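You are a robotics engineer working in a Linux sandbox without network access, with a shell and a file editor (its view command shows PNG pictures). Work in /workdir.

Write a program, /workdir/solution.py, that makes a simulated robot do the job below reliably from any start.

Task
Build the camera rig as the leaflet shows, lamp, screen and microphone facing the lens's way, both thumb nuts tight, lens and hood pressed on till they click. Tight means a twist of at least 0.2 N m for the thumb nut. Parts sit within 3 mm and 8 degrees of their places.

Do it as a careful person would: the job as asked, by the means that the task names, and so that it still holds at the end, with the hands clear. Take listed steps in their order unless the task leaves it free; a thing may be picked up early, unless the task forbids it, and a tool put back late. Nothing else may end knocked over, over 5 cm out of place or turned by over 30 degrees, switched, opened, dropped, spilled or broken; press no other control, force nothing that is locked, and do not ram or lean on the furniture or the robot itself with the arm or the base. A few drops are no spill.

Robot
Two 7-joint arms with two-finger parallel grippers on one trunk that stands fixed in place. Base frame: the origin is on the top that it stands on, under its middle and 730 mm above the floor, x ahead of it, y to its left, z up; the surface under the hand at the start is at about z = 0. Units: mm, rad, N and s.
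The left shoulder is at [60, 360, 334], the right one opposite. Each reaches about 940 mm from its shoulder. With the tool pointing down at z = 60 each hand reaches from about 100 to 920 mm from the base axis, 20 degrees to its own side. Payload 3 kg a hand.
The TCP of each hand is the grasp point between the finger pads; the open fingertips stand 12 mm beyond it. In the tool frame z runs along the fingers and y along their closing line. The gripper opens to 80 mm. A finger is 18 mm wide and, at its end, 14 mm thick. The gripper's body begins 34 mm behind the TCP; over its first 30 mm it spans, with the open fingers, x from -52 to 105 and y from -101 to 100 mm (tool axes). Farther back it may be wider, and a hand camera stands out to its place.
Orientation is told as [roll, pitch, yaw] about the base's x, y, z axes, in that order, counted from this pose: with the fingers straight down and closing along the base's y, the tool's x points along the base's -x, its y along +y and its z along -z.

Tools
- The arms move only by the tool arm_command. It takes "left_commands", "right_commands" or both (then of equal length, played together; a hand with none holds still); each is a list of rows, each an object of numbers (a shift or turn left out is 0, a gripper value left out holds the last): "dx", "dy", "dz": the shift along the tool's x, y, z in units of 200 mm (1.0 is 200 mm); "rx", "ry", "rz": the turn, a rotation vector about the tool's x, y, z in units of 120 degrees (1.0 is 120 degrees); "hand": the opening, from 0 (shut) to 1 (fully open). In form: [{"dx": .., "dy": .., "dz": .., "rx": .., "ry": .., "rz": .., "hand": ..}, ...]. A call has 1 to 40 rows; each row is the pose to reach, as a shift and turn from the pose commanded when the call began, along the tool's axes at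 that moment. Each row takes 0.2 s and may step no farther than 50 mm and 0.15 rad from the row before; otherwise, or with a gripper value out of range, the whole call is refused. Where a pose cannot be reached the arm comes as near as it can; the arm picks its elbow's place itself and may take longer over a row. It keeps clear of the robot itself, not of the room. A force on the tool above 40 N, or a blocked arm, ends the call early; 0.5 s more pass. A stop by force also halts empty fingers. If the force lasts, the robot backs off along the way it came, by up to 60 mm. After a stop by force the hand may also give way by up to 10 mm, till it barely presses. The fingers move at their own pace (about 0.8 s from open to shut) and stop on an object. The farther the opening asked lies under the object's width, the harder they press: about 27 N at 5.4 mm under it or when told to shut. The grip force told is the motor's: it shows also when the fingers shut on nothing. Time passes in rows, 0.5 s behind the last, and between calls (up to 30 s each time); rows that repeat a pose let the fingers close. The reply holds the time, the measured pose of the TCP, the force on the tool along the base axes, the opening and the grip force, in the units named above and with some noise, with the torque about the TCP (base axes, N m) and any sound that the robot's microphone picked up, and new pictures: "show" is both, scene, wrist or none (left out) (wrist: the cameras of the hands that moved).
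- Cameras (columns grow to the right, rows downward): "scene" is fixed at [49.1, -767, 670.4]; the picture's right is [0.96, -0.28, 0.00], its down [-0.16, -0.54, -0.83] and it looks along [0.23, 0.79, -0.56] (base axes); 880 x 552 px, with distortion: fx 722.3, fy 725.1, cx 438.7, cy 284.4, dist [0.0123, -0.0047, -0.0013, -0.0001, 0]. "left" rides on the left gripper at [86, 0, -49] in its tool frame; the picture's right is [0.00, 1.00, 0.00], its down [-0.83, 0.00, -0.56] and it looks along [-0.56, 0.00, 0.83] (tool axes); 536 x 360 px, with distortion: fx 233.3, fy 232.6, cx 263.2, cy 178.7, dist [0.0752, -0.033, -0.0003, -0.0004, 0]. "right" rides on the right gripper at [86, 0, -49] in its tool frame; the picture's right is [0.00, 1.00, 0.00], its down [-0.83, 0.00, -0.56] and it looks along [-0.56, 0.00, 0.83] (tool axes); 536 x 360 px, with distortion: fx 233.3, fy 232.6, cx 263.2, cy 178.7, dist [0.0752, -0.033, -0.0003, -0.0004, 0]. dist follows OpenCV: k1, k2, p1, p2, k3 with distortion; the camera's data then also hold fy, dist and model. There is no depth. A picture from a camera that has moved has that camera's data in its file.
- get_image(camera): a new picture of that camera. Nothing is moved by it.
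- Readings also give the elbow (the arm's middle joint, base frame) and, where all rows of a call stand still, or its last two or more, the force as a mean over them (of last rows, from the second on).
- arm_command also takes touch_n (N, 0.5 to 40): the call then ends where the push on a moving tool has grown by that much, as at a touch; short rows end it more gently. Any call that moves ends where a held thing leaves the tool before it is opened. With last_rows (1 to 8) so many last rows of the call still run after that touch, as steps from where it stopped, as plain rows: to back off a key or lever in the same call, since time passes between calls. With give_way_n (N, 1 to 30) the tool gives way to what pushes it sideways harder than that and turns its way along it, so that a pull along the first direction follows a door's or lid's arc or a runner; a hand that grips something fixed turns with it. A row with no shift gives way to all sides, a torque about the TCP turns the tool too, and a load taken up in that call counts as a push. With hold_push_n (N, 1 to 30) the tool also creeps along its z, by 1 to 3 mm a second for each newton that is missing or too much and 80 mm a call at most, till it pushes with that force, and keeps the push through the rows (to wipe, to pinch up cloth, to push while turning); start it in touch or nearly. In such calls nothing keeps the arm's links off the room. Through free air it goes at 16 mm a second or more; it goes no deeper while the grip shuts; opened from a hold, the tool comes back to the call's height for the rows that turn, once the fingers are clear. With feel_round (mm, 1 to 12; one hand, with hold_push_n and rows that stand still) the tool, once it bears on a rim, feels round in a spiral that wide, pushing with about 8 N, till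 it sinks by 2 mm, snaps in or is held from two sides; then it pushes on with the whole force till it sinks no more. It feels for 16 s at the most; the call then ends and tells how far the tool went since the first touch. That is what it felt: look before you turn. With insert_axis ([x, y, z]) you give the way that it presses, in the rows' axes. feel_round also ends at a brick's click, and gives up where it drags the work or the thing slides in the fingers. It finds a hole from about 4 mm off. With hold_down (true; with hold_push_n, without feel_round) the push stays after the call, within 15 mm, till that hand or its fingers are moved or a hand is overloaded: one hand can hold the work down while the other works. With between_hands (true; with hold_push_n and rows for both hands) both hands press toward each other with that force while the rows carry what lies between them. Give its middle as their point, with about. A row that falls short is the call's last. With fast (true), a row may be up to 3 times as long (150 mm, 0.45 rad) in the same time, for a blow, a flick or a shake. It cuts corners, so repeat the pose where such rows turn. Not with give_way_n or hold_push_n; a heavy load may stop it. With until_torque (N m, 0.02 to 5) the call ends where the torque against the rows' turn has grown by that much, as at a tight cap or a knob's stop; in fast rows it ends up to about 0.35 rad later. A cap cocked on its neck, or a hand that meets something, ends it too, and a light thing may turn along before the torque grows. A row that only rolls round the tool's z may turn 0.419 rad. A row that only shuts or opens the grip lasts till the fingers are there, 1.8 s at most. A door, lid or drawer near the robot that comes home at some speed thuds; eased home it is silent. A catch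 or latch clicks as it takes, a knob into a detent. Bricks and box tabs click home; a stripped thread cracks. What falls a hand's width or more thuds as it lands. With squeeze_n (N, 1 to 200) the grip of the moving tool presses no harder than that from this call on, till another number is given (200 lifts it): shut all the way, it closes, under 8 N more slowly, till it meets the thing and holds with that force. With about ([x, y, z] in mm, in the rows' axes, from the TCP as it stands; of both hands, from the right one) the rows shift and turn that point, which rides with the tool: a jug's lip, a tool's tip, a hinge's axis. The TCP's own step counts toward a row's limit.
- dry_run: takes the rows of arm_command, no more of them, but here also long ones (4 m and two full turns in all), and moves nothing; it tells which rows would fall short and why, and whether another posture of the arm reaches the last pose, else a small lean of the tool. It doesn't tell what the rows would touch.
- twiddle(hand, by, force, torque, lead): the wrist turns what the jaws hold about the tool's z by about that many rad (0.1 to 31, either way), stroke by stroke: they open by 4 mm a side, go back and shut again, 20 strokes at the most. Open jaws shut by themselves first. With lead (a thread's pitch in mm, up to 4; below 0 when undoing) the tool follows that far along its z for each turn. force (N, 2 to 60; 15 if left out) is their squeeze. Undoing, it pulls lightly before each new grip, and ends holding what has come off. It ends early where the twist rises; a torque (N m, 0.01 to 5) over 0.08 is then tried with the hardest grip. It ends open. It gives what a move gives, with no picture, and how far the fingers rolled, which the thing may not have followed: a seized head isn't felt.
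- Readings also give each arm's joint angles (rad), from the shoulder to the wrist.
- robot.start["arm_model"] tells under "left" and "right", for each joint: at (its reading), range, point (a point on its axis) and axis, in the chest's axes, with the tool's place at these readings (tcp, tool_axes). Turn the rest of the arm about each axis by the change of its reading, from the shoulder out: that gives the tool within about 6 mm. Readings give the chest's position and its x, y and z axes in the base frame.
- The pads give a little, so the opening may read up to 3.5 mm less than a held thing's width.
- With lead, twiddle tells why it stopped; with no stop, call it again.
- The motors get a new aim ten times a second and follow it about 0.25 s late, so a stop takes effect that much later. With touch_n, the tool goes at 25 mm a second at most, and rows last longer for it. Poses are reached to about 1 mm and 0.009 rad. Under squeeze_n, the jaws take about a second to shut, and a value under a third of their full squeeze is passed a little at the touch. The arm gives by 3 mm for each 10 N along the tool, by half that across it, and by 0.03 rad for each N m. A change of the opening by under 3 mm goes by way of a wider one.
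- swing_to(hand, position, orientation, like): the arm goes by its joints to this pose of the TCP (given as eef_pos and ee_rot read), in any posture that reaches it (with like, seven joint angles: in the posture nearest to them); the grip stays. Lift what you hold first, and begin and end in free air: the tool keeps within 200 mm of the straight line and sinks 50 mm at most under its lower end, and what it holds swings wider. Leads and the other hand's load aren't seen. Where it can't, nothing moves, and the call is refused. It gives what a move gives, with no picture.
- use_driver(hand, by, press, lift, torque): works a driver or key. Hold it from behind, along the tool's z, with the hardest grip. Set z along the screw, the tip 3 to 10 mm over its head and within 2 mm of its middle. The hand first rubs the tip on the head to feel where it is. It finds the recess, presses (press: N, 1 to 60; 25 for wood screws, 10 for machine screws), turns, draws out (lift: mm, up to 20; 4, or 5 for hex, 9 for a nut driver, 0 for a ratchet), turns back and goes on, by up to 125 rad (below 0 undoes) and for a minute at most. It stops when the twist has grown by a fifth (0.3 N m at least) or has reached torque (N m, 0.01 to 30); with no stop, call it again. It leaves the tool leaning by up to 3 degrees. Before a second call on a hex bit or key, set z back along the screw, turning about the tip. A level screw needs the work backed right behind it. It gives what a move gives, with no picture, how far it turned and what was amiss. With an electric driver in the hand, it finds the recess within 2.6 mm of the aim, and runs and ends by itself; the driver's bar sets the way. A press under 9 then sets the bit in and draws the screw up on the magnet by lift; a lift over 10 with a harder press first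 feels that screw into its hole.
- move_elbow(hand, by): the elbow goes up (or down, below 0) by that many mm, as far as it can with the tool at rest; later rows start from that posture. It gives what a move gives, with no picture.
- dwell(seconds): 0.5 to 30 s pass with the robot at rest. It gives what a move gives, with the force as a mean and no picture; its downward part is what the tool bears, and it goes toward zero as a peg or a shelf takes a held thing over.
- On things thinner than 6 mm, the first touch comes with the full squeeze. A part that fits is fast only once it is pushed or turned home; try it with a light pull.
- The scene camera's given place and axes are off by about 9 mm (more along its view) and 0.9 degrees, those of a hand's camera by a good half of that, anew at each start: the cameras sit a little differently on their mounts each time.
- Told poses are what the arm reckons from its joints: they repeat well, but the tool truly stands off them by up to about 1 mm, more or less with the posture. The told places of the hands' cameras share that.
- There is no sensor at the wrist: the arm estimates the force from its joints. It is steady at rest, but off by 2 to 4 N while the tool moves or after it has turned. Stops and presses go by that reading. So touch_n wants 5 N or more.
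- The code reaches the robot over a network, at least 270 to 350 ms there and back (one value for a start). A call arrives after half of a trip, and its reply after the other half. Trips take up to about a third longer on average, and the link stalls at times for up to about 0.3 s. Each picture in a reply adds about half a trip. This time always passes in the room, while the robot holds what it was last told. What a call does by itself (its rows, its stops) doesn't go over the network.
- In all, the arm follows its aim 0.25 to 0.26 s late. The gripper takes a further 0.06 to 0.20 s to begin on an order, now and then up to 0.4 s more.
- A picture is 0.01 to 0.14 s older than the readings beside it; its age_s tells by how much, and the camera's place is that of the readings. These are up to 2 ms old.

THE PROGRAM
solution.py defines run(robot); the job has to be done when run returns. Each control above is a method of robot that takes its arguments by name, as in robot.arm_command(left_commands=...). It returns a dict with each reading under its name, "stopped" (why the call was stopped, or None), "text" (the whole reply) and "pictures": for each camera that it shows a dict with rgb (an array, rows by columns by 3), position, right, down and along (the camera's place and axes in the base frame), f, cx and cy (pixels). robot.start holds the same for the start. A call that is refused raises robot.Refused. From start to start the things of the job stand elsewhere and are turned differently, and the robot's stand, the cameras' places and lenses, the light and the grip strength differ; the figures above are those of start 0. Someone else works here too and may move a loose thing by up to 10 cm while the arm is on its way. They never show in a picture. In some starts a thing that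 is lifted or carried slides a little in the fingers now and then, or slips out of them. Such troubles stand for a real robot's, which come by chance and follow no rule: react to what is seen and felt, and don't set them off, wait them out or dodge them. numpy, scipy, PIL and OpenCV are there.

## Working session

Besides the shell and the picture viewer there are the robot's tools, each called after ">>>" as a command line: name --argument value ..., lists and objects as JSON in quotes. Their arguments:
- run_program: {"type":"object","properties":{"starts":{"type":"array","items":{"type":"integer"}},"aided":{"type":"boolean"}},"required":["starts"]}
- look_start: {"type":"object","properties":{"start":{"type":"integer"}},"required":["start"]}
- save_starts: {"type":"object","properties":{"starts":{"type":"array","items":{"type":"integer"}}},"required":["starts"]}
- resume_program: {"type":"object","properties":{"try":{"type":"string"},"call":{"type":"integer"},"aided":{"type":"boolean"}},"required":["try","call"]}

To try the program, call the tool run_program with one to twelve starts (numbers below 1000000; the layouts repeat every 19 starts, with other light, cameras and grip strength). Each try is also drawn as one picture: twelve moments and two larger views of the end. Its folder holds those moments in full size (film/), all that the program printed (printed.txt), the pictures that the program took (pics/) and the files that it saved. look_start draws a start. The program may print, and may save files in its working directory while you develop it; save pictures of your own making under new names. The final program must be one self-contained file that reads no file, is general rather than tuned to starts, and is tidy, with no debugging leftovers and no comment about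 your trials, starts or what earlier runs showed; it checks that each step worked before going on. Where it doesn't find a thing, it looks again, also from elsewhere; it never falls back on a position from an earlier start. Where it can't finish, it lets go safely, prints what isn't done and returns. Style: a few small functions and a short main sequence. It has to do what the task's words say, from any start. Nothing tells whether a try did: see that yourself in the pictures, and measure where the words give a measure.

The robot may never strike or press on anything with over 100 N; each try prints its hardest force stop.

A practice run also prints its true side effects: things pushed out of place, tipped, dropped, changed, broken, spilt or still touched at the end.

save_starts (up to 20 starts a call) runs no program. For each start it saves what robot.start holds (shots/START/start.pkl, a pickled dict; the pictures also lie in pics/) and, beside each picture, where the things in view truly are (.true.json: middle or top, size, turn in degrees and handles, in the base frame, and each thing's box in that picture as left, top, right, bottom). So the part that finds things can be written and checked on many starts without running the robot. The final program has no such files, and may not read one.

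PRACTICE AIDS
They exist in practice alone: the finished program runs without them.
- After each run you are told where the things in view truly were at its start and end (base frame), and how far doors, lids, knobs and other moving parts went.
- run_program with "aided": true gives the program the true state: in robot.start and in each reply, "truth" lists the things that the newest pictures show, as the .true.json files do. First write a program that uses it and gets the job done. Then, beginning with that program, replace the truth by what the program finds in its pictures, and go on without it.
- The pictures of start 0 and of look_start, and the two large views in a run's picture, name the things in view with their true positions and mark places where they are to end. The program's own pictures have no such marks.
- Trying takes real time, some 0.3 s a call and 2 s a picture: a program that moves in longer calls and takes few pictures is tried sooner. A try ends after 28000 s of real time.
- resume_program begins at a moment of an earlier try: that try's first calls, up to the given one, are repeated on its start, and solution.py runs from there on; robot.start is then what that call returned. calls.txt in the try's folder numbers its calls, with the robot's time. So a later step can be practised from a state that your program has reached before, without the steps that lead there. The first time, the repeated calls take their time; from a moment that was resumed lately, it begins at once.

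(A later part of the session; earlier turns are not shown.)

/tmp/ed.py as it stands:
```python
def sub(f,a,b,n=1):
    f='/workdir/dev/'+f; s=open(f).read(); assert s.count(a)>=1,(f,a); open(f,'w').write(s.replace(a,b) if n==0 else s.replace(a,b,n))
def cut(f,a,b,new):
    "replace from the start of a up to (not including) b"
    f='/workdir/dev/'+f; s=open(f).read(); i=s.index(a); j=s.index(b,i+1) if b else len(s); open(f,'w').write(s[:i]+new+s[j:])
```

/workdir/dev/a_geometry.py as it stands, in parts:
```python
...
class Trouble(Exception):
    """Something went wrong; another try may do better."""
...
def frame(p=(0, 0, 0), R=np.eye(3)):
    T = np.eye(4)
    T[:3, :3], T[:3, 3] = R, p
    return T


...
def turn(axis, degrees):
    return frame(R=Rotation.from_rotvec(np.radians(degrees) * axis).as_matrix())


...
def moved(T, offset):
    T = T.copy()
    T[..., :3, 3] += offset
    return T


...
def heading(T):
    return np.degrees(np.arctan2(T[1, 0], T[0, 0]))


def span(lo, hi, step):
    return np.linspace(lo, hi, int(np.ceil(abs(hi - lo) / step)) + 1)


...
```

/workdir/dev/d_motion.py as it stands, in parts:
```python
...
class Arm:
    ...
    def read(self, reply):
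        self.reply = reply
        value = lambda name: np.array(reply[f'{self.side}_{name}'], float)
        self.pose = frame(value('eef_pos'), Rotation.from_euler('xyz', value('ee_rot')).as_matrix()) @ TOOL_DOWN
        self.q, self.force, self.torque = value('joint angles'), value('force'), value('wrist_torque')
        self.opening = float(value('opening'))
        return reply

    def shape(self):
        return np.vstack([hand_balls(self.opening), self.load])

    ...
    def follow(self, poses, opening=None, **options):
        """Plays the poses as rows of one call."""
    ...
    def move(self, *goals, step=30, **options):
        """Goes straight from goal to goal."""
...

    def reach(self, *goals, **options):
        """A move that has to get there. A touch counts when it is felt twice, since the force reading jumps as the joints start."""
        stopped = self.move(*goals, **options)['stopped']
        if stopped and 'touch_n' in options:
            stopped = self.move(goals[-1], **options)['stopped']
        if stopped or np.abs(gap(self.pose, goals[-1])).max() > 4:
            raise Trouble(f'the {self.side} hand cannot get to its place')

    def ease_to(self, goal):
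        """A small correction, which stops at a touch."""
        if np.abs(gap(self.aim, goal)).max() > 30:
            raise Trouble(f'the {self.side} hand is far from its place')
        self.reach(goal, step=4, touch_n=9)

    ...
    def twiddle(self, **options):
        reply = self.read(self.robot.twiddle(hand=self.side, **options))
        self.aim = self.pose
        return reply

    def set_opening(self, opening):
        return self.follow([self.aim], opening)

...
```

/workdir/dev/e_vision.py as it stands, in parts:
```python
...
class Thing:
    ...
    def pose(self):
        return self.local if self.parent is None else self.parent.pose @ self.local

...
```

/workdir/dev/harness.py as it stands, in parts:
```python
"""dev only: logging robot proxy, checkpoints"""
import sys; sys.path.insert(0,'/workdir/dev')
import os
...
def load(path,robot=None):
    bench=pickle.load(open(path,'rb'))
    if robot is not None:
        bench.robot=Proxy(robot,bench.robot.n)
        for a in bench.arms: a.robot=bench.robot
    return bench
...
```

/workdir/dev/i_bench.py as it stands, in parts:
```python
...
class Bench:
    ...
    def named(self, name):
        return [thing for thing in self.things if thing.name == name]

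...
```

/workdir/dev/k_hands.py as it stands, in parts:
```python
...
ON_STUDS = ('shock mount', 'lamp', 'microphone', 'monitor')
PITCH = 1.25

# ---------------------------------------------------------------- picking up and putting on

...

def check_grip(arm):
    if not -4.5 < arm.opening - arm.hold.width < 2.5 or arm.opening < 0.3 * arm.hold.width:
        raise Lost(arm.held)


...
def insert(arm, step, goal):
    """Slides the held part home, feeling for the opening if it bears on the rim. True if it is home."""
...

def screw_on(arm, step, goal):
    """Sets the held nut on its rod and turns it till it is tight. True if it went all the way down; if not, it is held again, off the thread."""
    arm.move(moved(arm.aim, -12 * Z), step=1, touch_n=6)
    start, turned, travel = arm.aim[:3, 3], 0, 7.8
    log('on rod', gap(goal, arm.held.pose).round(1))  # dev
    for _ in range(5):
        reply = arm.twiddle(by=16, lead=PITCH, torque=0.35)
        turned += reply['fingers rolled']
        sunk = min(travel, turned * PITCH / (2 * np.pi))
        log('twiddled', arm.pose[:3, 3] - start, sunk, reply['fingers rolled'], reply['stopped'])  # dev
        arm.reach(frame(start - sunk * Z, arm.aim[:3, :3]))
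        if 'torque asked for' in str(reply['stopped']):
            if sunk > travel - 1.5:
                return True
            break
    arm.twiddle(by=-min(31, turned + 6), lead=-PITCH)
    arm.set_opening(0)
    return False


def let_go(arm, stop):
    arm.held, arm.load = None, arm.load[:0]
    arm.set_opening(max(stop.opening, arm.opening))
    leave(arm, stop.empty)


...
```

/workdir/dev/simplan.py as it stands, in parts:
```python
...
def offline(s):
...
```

```bash
cd /workdir; cat /tmp/simplan_all.txt | cut -c1-420; cat > solution.py <<'E'
import sys; sys.path.insert(0,'/workdir/dev')
from harness import *
from m_main import *
def run(robot):
    bench=load('/workdir/runs/020_start30/ck_0272_hover.pkl',robot); arm=bench.arms[0]; arm.read(robot.start); arm.aim=arm.pose
    mid=moved(arm.aim,-Z)
    def yaw():
        r=robot.get_image(camera='left'); T=r['truth']; T=T['things'] if isinstance(T,dict) else T
        return [t for t in T if 'nut' in str(t.get('name',t)) and t['middle'][2]>100]
    def now(): return np.radians(gap(mid,arm.aim)[5])
    def roll(b,step=0.35,**o):
        return arm.follow([mid@turn(Z,np.degrees(t)) for t in span(now(),b,step)[1:]],**o)
    try: print(yaw())
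    except Exception as e: print(e, robot.get_image(camera='left').keys(), str(robot.start.get('truth'))[:600]); return
    def stroke(th,step=0.2,shut=True):
        roll(-1.4,0.4); roll(-1.2); free=arm.torque[2]
        if shut: arm.follow([arm.aim],0)
        r=roll(1.2,step,**(dict(until_torque=th) if th else {})); m=arm.torque[2]; o=arm.opening; a=now()+1.2
        arm.set_opening(38)
        y=yaw()
        print(f'th {th} shut {shut} free {free} end {m} rolled {a:.2f} o {o}',str(r['stopped'])[:30],r.get('heard') or '',[(t['middle'],[v for k,v in t.items() if 'turn' in k]) for t in y])
    for th in (0.05,0.1,0.15): stroke(th,shut=False)
    for th in (0.15,0.15,0.15,0.15,0.15,0.15,0.2,0.2,0.25,0.25,0.3,0.3,0.4,0.5,0.7,0,0): stroke(th)
    for f,t in ((15,0.25),(15,0.3),(30,0.3),(30,0.35),(60,0.35)):
        roll(0,0.4); r=arm.twiddle(by=5,force=f,torque=t,lead=1.25); print('twiddle',f,t,r['stopped'],r['fingers rolled'],r['strokes'],[(t['middle'],[v for k,v in t.items() if 'turn' in k]) for t in yaw()])
E
```

```text
0 [325.  53.] 130 77s (8s) release:rw70t24/2.1 nut spin room 2 [shock mount:lw24t-0 ->[180. -78.]] [lamp:rw56t12 ->[ 420. -178.]] [TOW rw18t-0 160mm -> [325.  53.] 130] [hood:rw54t12 ->[360. 402.]]
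1 [419. -71.] -88 52s [microphone:rw19t24 ->[260. 301.]] (12s) nut spin room 2 [lamp:lw56t24 ->[280. 141.]]
2 [410. -50.] -90 43s [battery:rw30t-0 ->[300. 320.]] (5s) thumb n:lw27t-0/3.1 nut spin room 2 microph:lw17t22/1.6 **windscreen: no hand gets at the windscreen** [monitor:rw20t-24 ASKEW ->[320. 180.]]
3 [430.  13.] -86 64s (9s) [release plate:rw32t-12 ->[258. 250.]] nut spin room 2 [shock mount:rw24t48 ->[278. 210.]]
4 [393. -33.] -92 55s [shock mount:rw24t-0 ASKEW ->[320. 160.]] [shock mount:rw20t-0 ->[320. 160.]] (14s) nut spin room 2
5 [329.  15.] 120 74s (11s) nut spin room 2 [TOW lw18t-0 130mm -> [329.  15.] 120]
6 [410.  50.] -90 46s [windscreen:lw29t12 ->[619. 419.]] (10s) nut spin room 2
7 [409. -62.] -18 94s (9s) [thumb nut:lw27t48 ->[180. -79.]] nut spin room 2 [monitor:lw20t60 ->[300. 161.]]
8 [381.   6.] -82 87s (9s) [thumb nut:lw27t48 ->[334. 210.]] nut spin room 2 [microphone:lw17t11 ->[ 276. -230.]]
9 [399. -77.] -180 73s (14s) [side grip:rw28t36 ->[358. 320.]] [power bank:rw60t60 ASKEW ->[239. 240.]] **battery: no hand gets at the battery** nut spin room 2
10 [430. -76.] -104 69s (6s) **thumb nut: no hand gets at the thumb nut** nut spin room 2 [windscreen:rw29t36 ASKEW ->[376. 304.]]
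11 [361. -84.] -77 107s (11s) [release plate:lw10t36 ->[317. 293.]] [side grip:rw28t36 ->[317. 293.]] nut spin room 2 [lamp:lw56t24 ->[298. 133.]] hood:lw54t48/1.7 [windscreen:lw29t24 ->[239. 113.]] [microphone:lw17t-11 ->[337. 233.]] monitor:lw20t12/2.0
12 [416.  59.] -103 59s (9s) [release plate:rw32t-0 ->[ 601. -312.]] nut spin room 2 **windscreen: no hand gets at the windscreen** monitor:lw20t60/1.8
13 [425. -95.] -88 78s (16s) [side grip:lw28t-0 ->[559. 321.]] [thumb nut:lw27t-24 ->[ 360. -319.]] [thumb nut:lw27t36 ->[ 360. -319.]] nut spin room 2
14 [ 373. -134.] 11 62s (20s) power b:rw32t12/1.7 nut spin room 2 [shock mount:rw24t48 ->[180. -19.]] **microphone: no hand gets at the microphone**
15 [308. 253.] 97 98s **ROOM no hand gets at the thumb nut** (14s) [monitor:lw20t60 ASKEW ->[180. 641.]] [monitor:lw20t36 ->[180. 641.]] [bridge bar:lw36t-0 ->[339. 581.]] **thumb nut: no hand gets at the thumb nut** nut spin room 2 **hood: the rig has no room for the hood** **microphone: no hand gets at the microphone** [windscreen:lw29t12 ->[180. -39.]] [monitor:lw20t24 ->[180. 641.]]
16 [421.  54.] -91 69s (13s) nut spin room 2
17 [311.  76.] 122 102s (15s) release:rw70t24/2.9 [side grip:lw28t36 ->[371. 403.]] nut spin room 2 [TOW rw18t-0 130mm -> [311.  76.] 122] [monitor:rw20t12 ASKEW ->[371. 423.]] monitor:lw20t24/2.0
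18 [424.  56.] -86 69s (14s) release:lw70t24/2.0 nut spin room 2 filter:rw3t-0/2.1
```

>>> resume_program --try "020_start30" --call 277 --aided true

```text
start 30: the program ran to its end; ended at 635 s after 2 calls; force stops 0; side effects: none; picture: runs/022_start30/film.png
truly, at the start (base frame, mm): rig baseplate middle [361.0, -84.0, 69.0], turned -77.0 degrees; release plate middle [556.0, 238.0, 11.0], turned 100.0 degrees; video camera middle [384.0, 122.0, 39.0], turned -80.0 degrees; camera battery middle [314.0, 159.0, 21.0], turned -59.0 degrees; memory card middle [489.0, 258.0, 21.0], turned -90.0 degrees; side grip middle [391.0, -230.0, 45.0], turned -127.0 degrees; side grip middle [332.0, -277.0, 45.0], turned -103.0 degrees; bridge bar middle [118.0, -214.0, 10.0], turned -173.0 degrees; video lamp middle [213.0, -107.0, 26.0], turned 106.0 degrees; amber filter middle [432.0, -376.0, 34.0], turned -92.0 degrees; shock mount middle [547.0, -330.0, 17.0], turned 29.0 degrees; microphone middle [222.0, -369.0, 18.0], turned -106.0 degrees; windscreen middle [259.0, -283.0, 20.0], turned -108.0 degrees; monitor middle [107.0, 46.0, 31.0], turned 90.0 degrees; power bank middle [343.0, -367.0, 20.0], turned -78.0 degrees; thumb nut middle [181.0, 70.0, 7.0], turned -158.0 degrees
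truly, at the end (base frame, mm): rig baseplate middle [361.0, -84.0, 69.0], turned -77.0 degrees; video camera middle [333.0, -90.0, 65.0], turned -77.0 degrees; camera battery middle [328.0, -51.0, 81.0], turned -77.0 degrees; side grip middle [319.0, -16.0, 59.0], turned 5.0 degrees; side grip middle [353.0, -163.0, 59.0], turned -150.0 degrees; bridge bar middle [336.0, -89.0, 115.0], turned -77.0 degrees; video lamp middle [213.0, -107.0, 26.0], turned 106.0 degrees; amber filter middle [432.0, -376.0, 34.0], turned -92.0 degrees; shock mount middle [547.0, -330.0, 17.0], turned 29.0 degrees; microphone middle [222.0, -369.0, 18.0], turned -106.0 degrees; windscreen middle [259.0, -283.0, 20.0], turned -108.0 degrees; monitor middle [107.0, 46.0, 31.0], turned 90.0 degrees; power bank middle [386.0, -32.0, 34.0], turned 103.0 degrees; thumb nut middle [181.0, 70.0, 7.0], turned -158.0 degrees; thumb nut middle [319.0, -16.0, 121.0], turned -5.0 degrees; lens hood middle [194.0, 251.0, 11.0], turned 84.0 degrees
'middle' dict_keys(['stopped', 'text', 'taken', 'truth', 'pictures']) [{'name': 'rig baseplate', 'centre': [361.0, -84.0, 69.0], 'size': [200.0, 120.0, 137.0], 'yaw': -77.0, 'tilt': 0, 'foot_top_z': [0.0, 137.0]}, {'name': 'video camera', 'centre': [333.0, -90.0, 65.0], 'size': [110.0, 78.0, 53.0], 'yaw': -77.0, 'tilt': 90, 'foot_top_z': [26.0, 104.0]}, {'name': 'camera battery', 'centre': [328.0, -51.0, 81.0], 'size': [18.0, 30.0, 42.0], 'yaw': -77.0, 'tilt': 0, 'foot_top_z': [60.0, 102.0]}, {'name': 'side grip', 'centre': [319.0, -16.0, 59.0], 'size': [28.0, 28.0, 91.0], 'yaw': 5.0, 'tilt': 0, 'foot_top_z': [14.0, 105.0]}, {'name': 'side grip', 'centre': [353.
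```

```bash
cd /workdir; sed -i "s/t\['middle'\]/t['centre']/g; s/if 'turn' in k/if k=='yaw'/g" solution.py; cat /tmp/why.py; cat /tmp/hp.py
```

```text
import sys; sys.path.insert(0,'/workdir/dev')
from simplan import *
import j_plan
def why(b,part,poses,wider,length,without):
    ob=b.obstacles(b.arms[0],[part,*without],parked=True); sp=cover(SHAPES[part.name]); n=[0,0]; stops=[]
    for hold in holds(part):
        op=min(80,hold.width+wider); load=carried(sp,inv(hold.pose))
        for P in poses[clearance(ob,poses@hold.pose,op)>.2]:
            n[0]+=1; pose=P@hold.pose
            e=way_out(ob,pose,-pose[:3,2],56,op) or way_out(ob,pose,Z,56,op); l=e and way_out(ob,pose,P[:3,2],length,op,load)
            if l: stops.append(Stop(hold,P,op,load,e,l))
    print('   fits',n[0],'ways',len(stops),end=' ')
    for arm in b.arms if stops else ():
        o=b.obstacles(arm,[part,*without],parked=True); G=np.array([s.pose for s in stops]); seeds=arm.chain.seeds(G)
        q,ok=arm.chain.solve(np.repeat(G,6,0),seeds.reshape(-1,7),18,.5); ok&=arm.chain.slack(q)>.1; q=q[ok]
        print('|',arm.side,'ik',ok.sum(),end=' ')
        if not len(q): continue
        T,links=arm.chain.link_balls(q); shape=HAND_BALLS[::6]; hand=apply(T,shape[:,:3]); coarse=np.concatenate([links,np.c_[hand,np.tile(shape[:,3:],(len(q),1,1))][:,::5]],1)
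        g=[o.room(hand,shape[:,3]),o.room(links[:,3:,:3],links[0,3:,3])-12]
        for own,oth in ((coarse[:,3:],o.spheres[None]),(coarse[:,12:],arm.chain.trunk_balls()[None]),(coarse[:,12:],links[:,:4])):
            g.append((np.linalg.norm(own[:,:,None,:3]-oth[:,None,:,:3],axis=-1)-own[:,:,None,3]-oth[:,None,:,3]).min((1,2))-10)
        g=np.array(g).T; k=g.min(1).argmax(); print('best gaps(hand,links,other,trunk,self)',g[k].round(),'n ok',(g.min(1)>-8).sum(),'final',len(list(reachable(arm,o,stops))),end=' ')
    print()
if __name__=='__main__':
  for arg in sys.argv[1:]:
    s,name=arg.split(':'); b=offline(int(s))
    for step in STEPS:
        parts=[p for p in b.named(step.name) if p.parent is None]
        if step.name.startswith(name):
            for part in parts:
                print(s,step.name,part.pose[:2,3].round(),round(heading(part.pose))); why(b,part,part.pose@symmetries(part.name),14,24,loose_parts(b))
            print('  place'); why(b,part,step.goal(b)@symmetries(part.name),7,step.depth+14,loose_parts(b))
        part=parts[0]; part.parent,part.local,part.shape=b.named(step.host)[0],step.seat,SHAPES[part.name]
import sys; sys.path.insert(0,'/workdir/dev')
from simplan import *
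for arg in sys.argv[1:]:
    s,name=arg.split(':'); b=offline(int(s)); part=[t for t in b.things if t.name.startswith(name)][0]; W=loose_parts(b,part); t0=time.time()
    o=holds(part); sq=picks_of(b,part,o,W); ak=note_blockers(askew_picks(b,part,o,W),W)
    print(arg,part.pose[:2,3].round(),round(heading(part.pose)),'square',[tag(x)+f'/{x.cost:.1f}' for x in sq[:3]],'askew',len(ak),[tag(x)+f'/{x.cost:.1f}/y{gap(part.pose,x.part_pose)[5]:.0f}' for x in sorted(ak,key=lambda x:x.cost)[:5]],f'{time.time()-t0:.0f}s')
```

>>> resume_program --try "020_start30" --call 277 --aided true

```text
start 30: the program ran to its end; ended at 964 s after 133 calls; force stops 0; side effects: none; picture: runs/023_start30/film.png
truly, at the start (base frame, mm): rig baseplate middle [361.0, -84.0, 69.0], turned -77.0 degrees; release plate middle [556.0, 238.0, 11.0], turned 100.0 degrees; video camera middle [384.0, 122.0, 39.0], turned -80.0 degrees; camera battery middle [314.0, 159.0, 21.0], turned -59.0 degrees; memory card middle [489.0, 258.0, 21.0], turned -90.0 degrees; side grip middle [391.0, -230.0, 45.0], turned -127.0 degrees; side grip middle [332.0, -277.0, 45.0], turned -103.0 degrees; bridge bar middle [118.0, -214.0, 10.0], turned -173.0 degrees; video lamp middle [213.0, -107.0, 26.0], turned 106.0 degrees; amber filter middle [432.0, -376.0, 34.0], turned -92.0 degrees; shock mount middle [547.0, -330.0, 17.0], turned 29.0 degrees; microphone middle [222.0, -369.0, 18.0], turned -106.0 degrees; windscreen middle [259.0, -283.0, 20.0], turned -108.0 degrees; monitor middle [107.0, 46.0, 31.0], turned 90.0 degrees; power bank middle [343.0, -367.0, 20.0], turned -78.0 degrees; thumb nut middle [181.0, 70.0, 7.0], turned -158.0 degrees
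truly, at the end (base frame, mm): rig baseplate middle [360.0, -84.0, 69.0], turned -77.0 degrees; video camera middle [333.0, -90.0, 65.0], turned -77.0 degrees; camera battery middle [327.0, -51.0, 81.0], turned -77.0 degrees; side grip middle [318.0, -16.0, 59.0], turned 6.0 degrees; side grip middle [353.0, -163.0, 59.0], turned -150.0 degrees; bridge bar middle [335.0, -89.0, 115.0], turned -77.0 degrees; video lamp middle [213.0, -107.0, 26.0], turned 106.0 degrees; amber filter middle [432.0, -376.0, 34.0], turned -92.0 degrees; shock mount middle [547.0, -330.0, 17.0], turned 29.0 degrees; microphone middle [222.0, -369.0, 18.0], turned -106.0 degrees; windscreen middle [259.0, -283.0, 20.0], turned -108.0 degrees; monitor middle [107.0, 46.0, 31.0], turned 90.0 degrees; power bank middle [385.0, -31.0, 34.0], turned 103.0 degrees; thumb nut middle [181.0, 70.0, 7.0], turned -158.0 degrees; thumb nut middle [318.0, -16.0, 120.0], turned -7.0 degrees; lens hood middle [194.0, 251.0, 11.0], turned 84.0 degrees
in row 5 (left hand):   [([319.0, -16.0, 121.0], [-5.0])]
th 0.15 shut False free 0.01 end 0.1 rolled 2.40 o 37.9 None  [([319.0, -16.0, 121.0], [-5.0])]
th 0.15 shut True free 0.06 end 0.07 rolled 0.64 o 25.9 stopped in row 5 (left hand):   [([319.0, -16.0, 121.0], [-41.0])]
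th 0.15 shut True free 0.12 end -0.1 rolled 2.40 o 26.2 None  [([319.0, -16.0, 120.0], [-179.0])]
th 0.15 shut True free -0.07 end -0.12 rolled 2.40 o 25.4 None  [([319.0, -16.0, 120.0], [44.0])]
th 0.15 shut True free -0.03 end 0.02 rolled 0.28 o 25.9 stopped in row 3 (left hand):   [([319.0, -16.0, 120.0], [29.0])]
th 0.15 shut True free 0.0 end 0.04 rolled 0.19 o 25.4 stopped in row 3 (left hand):   [([319.0, -16.0, 120.0], [21.0])]
th 0.15 shut True free -0.12 end 0.0 rolled 0.23 o 25.4 stopped in row 2 (left hand):   [([319.0, -16.0, 120.0], [19.0])]
th 0.2 shut True free -0.04 end 0.06 rolled 0.11 o 25.7 stopped in row 2 (left hand):   [([319.0, -16.0, 120.0], [22.0])]
th 0.2 shut True free 0.06 end -0.23 rolled 0.38 o 25.4 stopped in row 3 (left hand):   [([319.0, -16.0, 120.0], [11.0])]
th 0.25 shut True free -0.05 end 0.1 rolled 0.05 o 25.9 stopped in row 2 (left hand):   [([319.0, -16.0, 120.0], [7.0])]
th 0.25 shut True free 0.15 end -0.02 rolled 0.03 o 25.4 stopped in row 2 (left hand):   [([319.0, -16.0, 120.0], [1.0])]
th 0.3 shut True free -0.05 end -0.14 rolled 0.07 o 25.4 stopped in row 2 (left hand):   [([319.0, -16.0, 120.0], [0.0])]
th 0.3 shut True free 0.07 end 0.15 rolled 0.08 o 25.7 stopped in row 2 (left hand):   [([319.0, -16.0, 120.0], [-1.0])]
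th 0.4 shut True free 0.01 end 0.22 rolled 0.11 o 25.7 stopped in row 2 (left hand):   [([319.0, -16.0, 120.0], [-1.0])]
th 0.5 shut True free -0.12 end 0.02 rolled 1.21 o 25.7 stopped in row 8 (left hand):   [([319.0, -16.0, 120.0], [-2.0])]
th 0.7 shut True free 0.0 end 0.44 rolled 2.40 o 26.2 None  [([319.0, -16.0, 120.0], [-2.0])]
th 0 shut True free 0.02 end 0.47 rolled 2.40 o 26.2 None  [([319.0, -16.0, 120.0], [-3.0])]
th 0 shut True free -0.07 end 0.27 rolled 2.40 o 26.2 None  [([319.0, -16.0, 120.0], [-4.0])]
twiddle 15 0.25 None 4.992 3 [([319.0, -16.0, 120.0], [-4.0])]
twiddle 15 0.3 the twist at the wrist rose to the torque asked for 3.142 4 [([319.0, -16.0, 120.0], [-4.0])]
twiddle 30 0.3 None 4.992 5 [([319.0, -16.0, 120.0], [-5.0])]
twiddle 30 0.35 None 4.992 9 [([318.0, -16.0, 120.0], [-7.0])]
twiddle 60 0.35 the twist at the wrist rose to the torque asked for 0.035 2 [([318.0, -16.0, 120.0], [-7.0])]
```

```bash
cd /workdir
cat > /tmp/e1.py <<'E'
import sys; sys.path.insert(0,'/tmp')
from ed import *
cut('d_motion.py','    def reach(self','    def ease_to','''    def gets_to(self, *goals, **options):
        """Whether a move gets there. A touch counts when it is felt twice, since the force reading jumps as the joints start."""
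        stopped = self.move(*goals, **options)['stopped']
        if stopped and 'touch_n' in options:
            stopped = self.move(goals[-1], **options)['stopped']
        return not stopped and np.abs(gap(self.pose, goals[-1])).max() < 4

    def reach(self, *goals, **options):
        if not self.gets_to(*goals, **options):
            raise Trouble(f'the {self.side} hand cannot get to its place')

    def roll(self, angle, step, **options):
        """Turns the tool about its z by so many rad."""
        return self.follow([self.aim @ turn(Z, np.degrees(a)) for a in span(0, angle, step)[1:]] or [self.aim], **options)

''')
cut('k_hands.py','def screw_on(','def let_go(','''def wrench(arm, torque):
    """One stroke with the hardest grip; True if it meets that torque. It starts open, so that the wrist's friction is not taken for the nut's."""
    arm.roll(np.clip(arm.q[6] - 0.6, -3, 3), 0.4)
    arm.roll(0.2, 0.2)
    arm.set_opening(0)
    check_grip(arm)
    stopped = arm.roll(2.4, 0.2, until_torque=torque)['stopped']
    arm.set_opening(arm.hold.width + 12)
    return bool(stopped)


def screw_on(arm, step, goal):
    """Sets the held nut on its rod, runs it down and tightens it. True if it is tight; if not, it is held again."""
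    arm.move(moved(arm.aim, -12 * Z), step=1, touch_n=6)
    start, turned, met = arm.aim[:3, 3], 0, 0
    log('on rod', gap(goal, arm.held.pose).round(1))  # dev
    for _ in range(4):
        if turned < FREE_RUN:
            turned += arm.twiddle(by=min(16, FREE_RUN + 3 - turned), lead=PITCH, torque=0.3)['fingers rolled']
            arm.reach(frame(start - (1 + turned * PITCH / (2 * np.pi)) * Z, arm.aim[:3, :3]))
    for _ in range(16 * (turned >= FREE_RUN)):
        met = met + 1 if wrench(arm, 0.25) else 0
        if met == 2:
            wrench(arm, 0.4)
            log('tight after', _)  # dev
            return True
    for _ in range(2 * (turned < FREE_RUN)):
        arm.twiddle(by=-turned / 2 - 3, lead=-PITCH)
    arm.set_opening(0)
    return False


''')
sub('k_hands.py','PITCH = 1.25\n','PITCH = 1.25\nFREE_RUN = 30  # rad that a nut turns freely, well short of its seat\n')
sub('k_hands.py','''        check_grip(arm)
        arm.reach(arm.way_back[0], step=5)
    else:''','''        check_grip(arm)
        if not arm.gets_to(arm.way_back[0], step=3, touch_n=12):
            break
    else:''')
E
python /tmp/e1.py; cd dev; python /tmp/why.py 10:thumb 2:wind 12:wind 14:micro 9:batt 2>&1 | cut -c1-250
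```

```text
10 thumb nut [ 452. -448.] 1
   fits 1 ways 0 
10 thumb nut [ 158. -107.] 0
   fits 162 ways 162 | left ik 628 best gaps(hand,links,other,trunk,self) [ 30.  18.  30. 196. 183.] n ok 410 final 120 | right ik 388 best gaps(hand,links,other,trunk,self) [ 30.  18. 226.  25.  35.] n ok 344 final 83 
  place
   fits 168 ways 168 | left ik 626 best gaps(hand,links,other,trunk,self) [ 30.  18. 287. 168. 156.] n ok 616 final 167 | right ik 632 best gaps(hand,links,other,trunk,self) [ 30.  18. 227. 290. 256.] n ok 624 final 167 
10 thumb nut [ 158. -107.] 0
   fits 162 ways 162 | left ik 628 best gaps(hand,links,other,trunk,self) [ 30.  18.  30. 196. 183.] n ok 410 final 120 | right ik 388 best gaps(hand,links,other,trunk,self) [ 30.  18. 226.  25.  35.] n ok 344 final 83 
  place
   fits 163 ways 163 | left ik 636 best gaps(hand,links,other,trunk,self) [ 21.  18. 165. 232. 214.] n ok 617 final 156 | right ik 538 best gaps(hand,links,other,trunk,self) [ 21.  18. 303. 181. 163.] n ok 517 final 154 
2 windscreen [ 637. -413.] 23
   fits 0 ways 0 
  place
   fits 88 ways 87 | left ik 253 best gaps(hand,links,other,trunk,self) [ 24.  18.  20. 225. 216.] n ok 220 final 51 | right ik 212 best gaps(hand,links,other,trunk,self) [ 24.  18. 248.  43.  38.] n ok 167 final 46 
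12 windscreen [ 693. -256.] 17
   fits 0 ways 0 
  place
   fits 88 ways 87 | left ik 205 best gaps(hand,links,other,trunk,self) [ 24.  18. 135.  95. 104.] n ok 170 final 60 | right ik 275 best gaps(hand,links,other,trunk,self) [ 24.  18. 126. 107. 114.] n ok 230 final 60 
14 microphone [ 598. -353.] 65
   fits 1 ways 0 
  place
   fits 90 ways 90 | left ik 398 best gaps(hand,links,other,trunk,self) [ 28.  18. 104. 392. 337.] n ok 398 final 84 | right ik 357 best gaps(hand,links,other,trunk,self) [ 28.  18. 396. 106.  87.] n ok 351 final 83 
9 battery [673. 191.] -89
   fits 0 ways 0 
  place
   fits 12 ways 12 | left ik 41 best gaps(hand,links,other,trunk,self) [ 20.  18. 245. 289. 260.] n ok 41 final 12 | right ik 38 best gaps(hand,links,other,trunk,self) [ 20.  18. 306. 234. 213.] n ok 38 final 12 
```

```bash
cd /workdir; cat dev/g_survey.py | head -40; cat dev/top.py; python - <<'E'
import sys,glob; sys.path.insert(0,'dev')
from simplan import *
for f in sorted(glob.glob('runs/020_start*/ck_*explored.pkl')):
    b=load(f); s=int(f.split('start')[1][:2]); o=offline(s%19)
    print(s,s%19,[(l.pose[:3,3].round(),round(heading(l.pose))) for l in b.named('leaflet')],'| offline',[(l.pose[:3,3].round(),round(heading(l.pose))) for l in o.named('leaflet')], len(b.clutter), b.bounds[1:,3].round())
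E
```

```text
from e_vision import *
# ---------------------------------------------------------------- calibrating the hand cameras


def match_features(views):
    """Pairs of rays to the same spot: the two views' numbers and the two rays (cameras' frames)."""
    sift = cv2.SIFT_create(900, contrastThreshold=0.02, enable_precise_upscale=True)
    found = []
    for view in views:
        grey = np.clip(150 * view.image.mean(2), 0, 255).astype(np.uint8)
        spots, marks = sift.detectAndCompute(grey, cv2.erode(view.mask.astype(np.uint8), np.ones((11, 11))))
        found.append((view.rays(np.array([s.pt for s in spots]).reshape(-1, 2)), marks))
    rows = [np.r_[i, j, found[i][0][a.queryIdx], found[j][0][a.trainIdx]]
            for i, j in itertools.combinations(range(len(views)), 2)
            if np.linalg.norm(views[i].camera[:3, 3] - views[j].camera[:3, 3]) > 60 and min(len(found[i][0]), len(found[j][0])) > 2
            for a, b in cv2.BFMatcher().knnMatch(found[i][1], found[j][1], k=2) if a.distance < 0.72 * b.distance]
    rows = np.array(rows)
    return rows[:, 0].astype(int), rows[:, 1].astype(int), rows[:, 2:5], rows[:, 5:]


def calibrate(arms, views):
    """Sets the camera mounts so that rays to the same spots meet. Returns those spots."""
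    i, j, first, second = match_features(views)

    def rays(x):
        for arm, v in zip(arms, x.reshape(-1, 6)):
            arm.mount.local = CAMERA_MOUNT @ nudge(v)
        T = np.array([view.camera for view in views])
        return T[i, :3, 3], T[j, :3, 3], unit((T[i, :3, :3] @ first[..., None])[..., 0]), unit((T[j, :3, :3] @ second[..., None])[..., 0])

    def misses(x):
        p, q, a, b = rays(x)
        apart = (np.cross(a, b) * (p - q)).sum(1) / np.hypot(*np.linalg.norm(np.cross([a, b], p - q), axis=2))
        return np.r_[apart * views[0].focal[0], 0.2 * x / np.tile([5, 5, 5, 0.5, 0.5, 0.5], len(arms))]

    x = np.zeros(6 * len(arms))
    for scale in (3, 1, 0.4):
        x = least_squares(misses, x, loss='cauchy', f_scale=scale, x_scale=np.tile([5, 5, 5, 0.5, 0.5, 0.5], len(arms))).x
    good = np.abs(misses(x)[:len(i)]) < 0.7
    p, q, a, b = rays(x)
from harness import *
from devlib import *
def top(bench,s=.6,xr=(-60,780),yr=(-850,750)):
    im=np.full((int((xr[1]-xr[0])*s),int((yr[1]-yr[0])*s),3),200,np.uint8); px=lambda p:(int((yr[1]-p[1])*s),int((xr[1]-p[0])*s))
    C=bench.clutter
    for p in C[np.argsort(C[:,2])]: cv2.circle(im,px(p),1,(255,max(0,int(255-p[2]*1.75)),0),-1)
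    for t in bench.things:
        for so in t.shape.solids:
            h=cv2.convexHull(np.array([px(p) for p in apply(t.pose,so.hull)])); cv2.fillConvexPoly(im,h,tuple(float(c) for c in COLOURS[so.colour]*160)); cv2.polylines(im,[h],True,(0,0,0))
    for t in bench.things:
        if t.name=='baseplate': cv2.line(im,px(t.pose[:3,3]),px(apply(t.pose,np.array([0,-120,0.]))),(255,0,0),2)
    for y in(360,-360): cv2.circle(im,px((60,y)),int(80*s),(0,0,0))
    return im
if __name__=='__main__':
    sheet([top(load(f)) for f in sys.argv[1:]],2 if len(sys.argv)>2 else 1)
19 0 [(array([534.,  50.,  -0.]), 0), (array([ 517., -611.,   -0.]), 1)] | offline [(array([540.,  52.,  -0.]), 0), (array([ 518., -613.,    0.]), 0)] 10475 [-727. -720.]
20 1 [(array([536., -50.,  -0.]), 0), (array([ 519., -712.,   -0.]), 0)] | offline [(array([539., -49.,  -0.]), 0), (array([ 518., -714.,    0.]), 0)] 12311 [-731. -620.]
21 2 [(array([535., -50.,  -0.]), 0), (array([ 518., -712.,   -0.]), 0)] | offline [(array([539., -50.,  -0.]), 0), (array([ 518., -715.,    0.]), 0)] 11379 [-729. -620.]
22 3 [(array([530.,  60.,  -0.]), 0), (array([ 518., -611.,   -0.]), 1)] | offline [(array([530.,  60.,  -0.]), 0), (array([ 518., -605.,    0.]), 0)] 10741 [-725. -730.]
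24 5 [(array([534.,   0.,  -0.]), 0), (array([ 518., -661.,   -0.]), 0)] | offline [(array([539.,   1.,  -0.]), 0), (array([ 518., -664.,    0.]), 0)] 11987 [-729. -670.]
28 9 [(array([534., -50.,  -0.]), 0), (array([ 518., -711.,   -0.]), 0)] | offline [(array([535., -50.,  -0.]), 0), (array([ 518., -715.,    0.]), 0)] 12777 [-729. -620.]
30 11 [(array([470., -57.,  -0.]), 0), (array([ 467., -711.,   -0.]), 0)] | offline [(array([472., -57.,  -0.]), 0), (array([ 468., -722.,    0.]), 0)] 9256 [-665. -613.]
33 14 [(array([533., -50.,  -0.]), 0), (array([ 518., -712.,   -0.]), 0)] | offline [(array([539., -49.,  -0.]), 0), (array([ 518., -714.,    0.]), 0)] 12284 [-727. -620.]
```

```bash
cd /workdir; sed -n 40,72p dev/g_survey.py; cd dev; python top.py ../runs/020_start21/ck_*explored.pkl ../runs/020_start33/ck_*explored.pkl ../runs/020_start28/ck_*explored.pkl ../runs/020_start22/ck_*explored.pkl; ls ../runs/020_start28 ../runs/020_start28/pics | head -30 | tr '\n' ' '
```

```text
    p, q, a, b = rays(x)
    normal = np.cross(a, b)
    depth = (np.cross(q - p, b) * normal).sum(1) / (normal ** 2).sum(1)
    return (p + depth[:, None] * a)[good & (depth > 50) & (np.linalg.norm(normal, axis=1) > 0.14)]


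LEAFLET = Shape(block((0, 1), 210, (0, 297), 'white', 0), step=6)


def find_leaflets(spots, views):
    """The leaflets, largest patch of print first: sheets that lean back by 30 degrees."""
    spots, found = spots[(spots[:, 2] > 20) & (spots[:, 2] < 260) & (spots[:, 0] > 300)], []
    while len(spots) > 25 and len(found) < 2:
        best = np.zeros(len(spots), bool)
        for yaw in span(-25, 25, 0.5):
            lean = turn(Z, yaw) @ turn(Y, 30)
            local = spots @ lean[:3, :3]
            depth = np.argmax(np.convolve(np.bincount(np.clip(local[:, 0], 0, 900).astype(int)), np.ones(5), 'same')) + 0.5
            flat = np.abs(local[:, 0] - depth) < 3
            side = np.sort(local[flat, 1])
            runs = np.split(side, np.flatnonzero(np.diff(side) > 70) + 1)
            run = max(runs, key=len)
            if len(run) > best.sum():
                left, right = run[-1] + 14, run[0] - 14
                middle = (left + right) / 2 if left - right > 380 else left - 210 if abs(left) < abs(right) else right + 210
                best, pose = flat & np.isin(local[:, 1], run), turn(Z, yaw) @ shift(depth / np.cos(np.radians(30)), middle) @ turn(Y, 30)
        if best.sum() < 25:
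            break
        found.append(Thing('leaflet', LEAFLET, pose))
        hunt(on_table(found[-1]), found[-1:], views, found, (0, 30, 0, 0, 0, 0), 50)
        fit([on_table(found[-1], (1, 20, 0, 0, 0, 1))], views, found, (4, 2))
        spots = spots[np.abs(apply(inv(pose), spots)[:, 1]) > 240]
    return found
../runs/020_start28: calls.log calls.txt ck_0049_0.pkl ck_0049_explored.pkl ck_0065_hover.pkl ck_0070_1.pkl ck_0145_hover.pkl ck_0151_2.pkl ck_0167_hover.pkl ck_0172_3.pkl ck_0187_hover.pkl ck_0193_4.pkl ck_0194_end.pkl film film.png pics printed.txt solution.py texts.log views  ../runs/020_start28/pics: 000_left.json 000_left.png 000_right.json 000_right.png 000_scene.json 000_scene.png 006_left.json 
```

View /workdir/v/a.png

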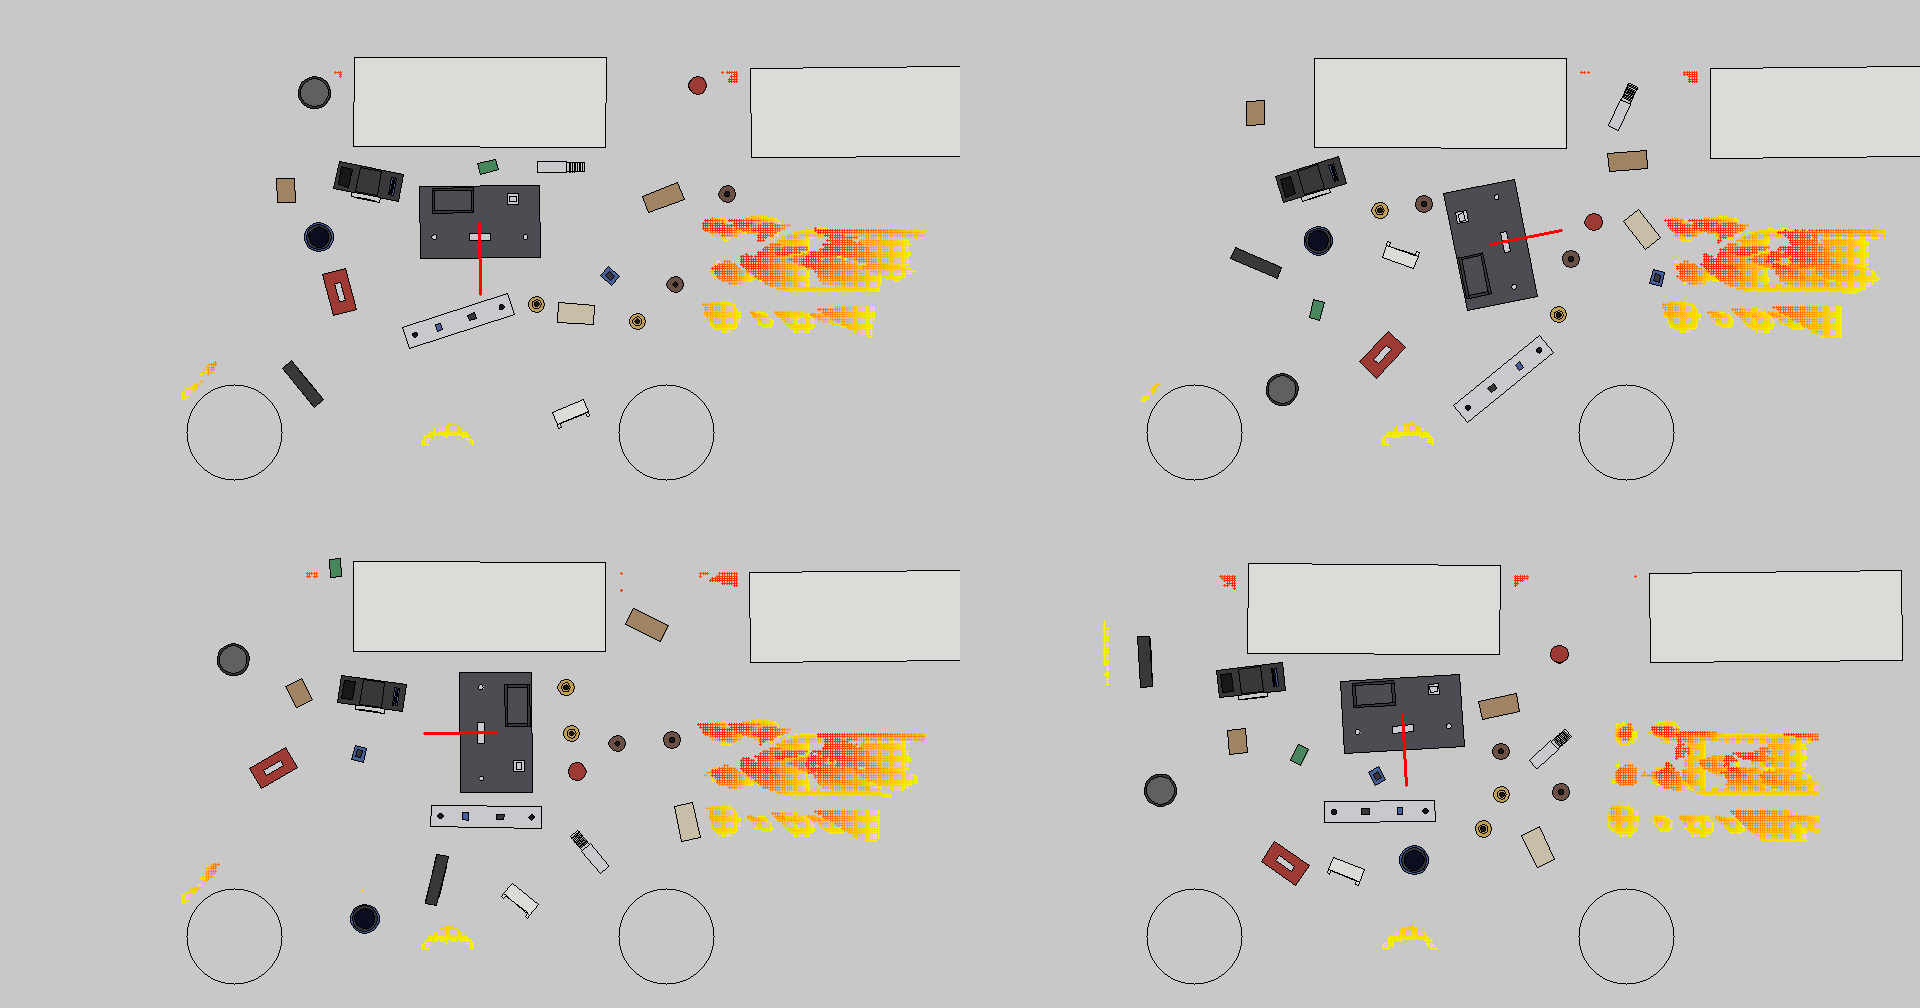

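```bash
cd /workdir; ls runs/020_start28/pics | grep png | tr '\n' ' '; python - <<'E'
import cv2,numpy as np,glob
fs=sorted(glob.glob('/workdir/runs/020_start28/pics/*left.png'))[1:4]+sorted(glob.glob('/workdir/runs/020_start28/pics/*right.png'))[1:4]
ims=[cv2.resize(cv2.imread(f),None,fx=1.2,fy=1.2) for f in fs]
a=np.vstack([np.hstack(ims[:3]),np.hstack(ims[3:])]); s=cv2.imread('/workdir/runs/020_start28/pics/000_scene.png')
s=cv2.copyMakeBorder(s,0,0,0,a.shape[1]-s.shape[1],cv2.BORDER_CONSTANT)
cv2.imwrite('/workdir/v/a.png',np.vstack([a,s]))
E
```

```text
000_left.png 000_right.png 000_scene.png 006_left.png 008_left.png 011_left.png 013_left.png 016_left.png 018_left.png 021_left.png 023_left.png 026_left.png 028_left.png 032_right.png 034_right.png 037_right.png 039_right.png 042_right.png 044_right.png 047_right.png 049_right.png 052_right.png 054_right.png 057_right.png 059_right.png 068_right.png 077_right.png 080_right.png 087_right.png 093_right.png 103_right.png 110_right.png 118_right.png 132_right.png 139_right.png 141_right.png 144_right.png 148_left.png 151_left.png 153_left.png 160_right.png 170_right.png 174_right.png 182_right.png 187_right.png 195_right.png 198_right.png 205_right.png 209_right.png 217_right.png 220_right.png 228_right.png 
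```

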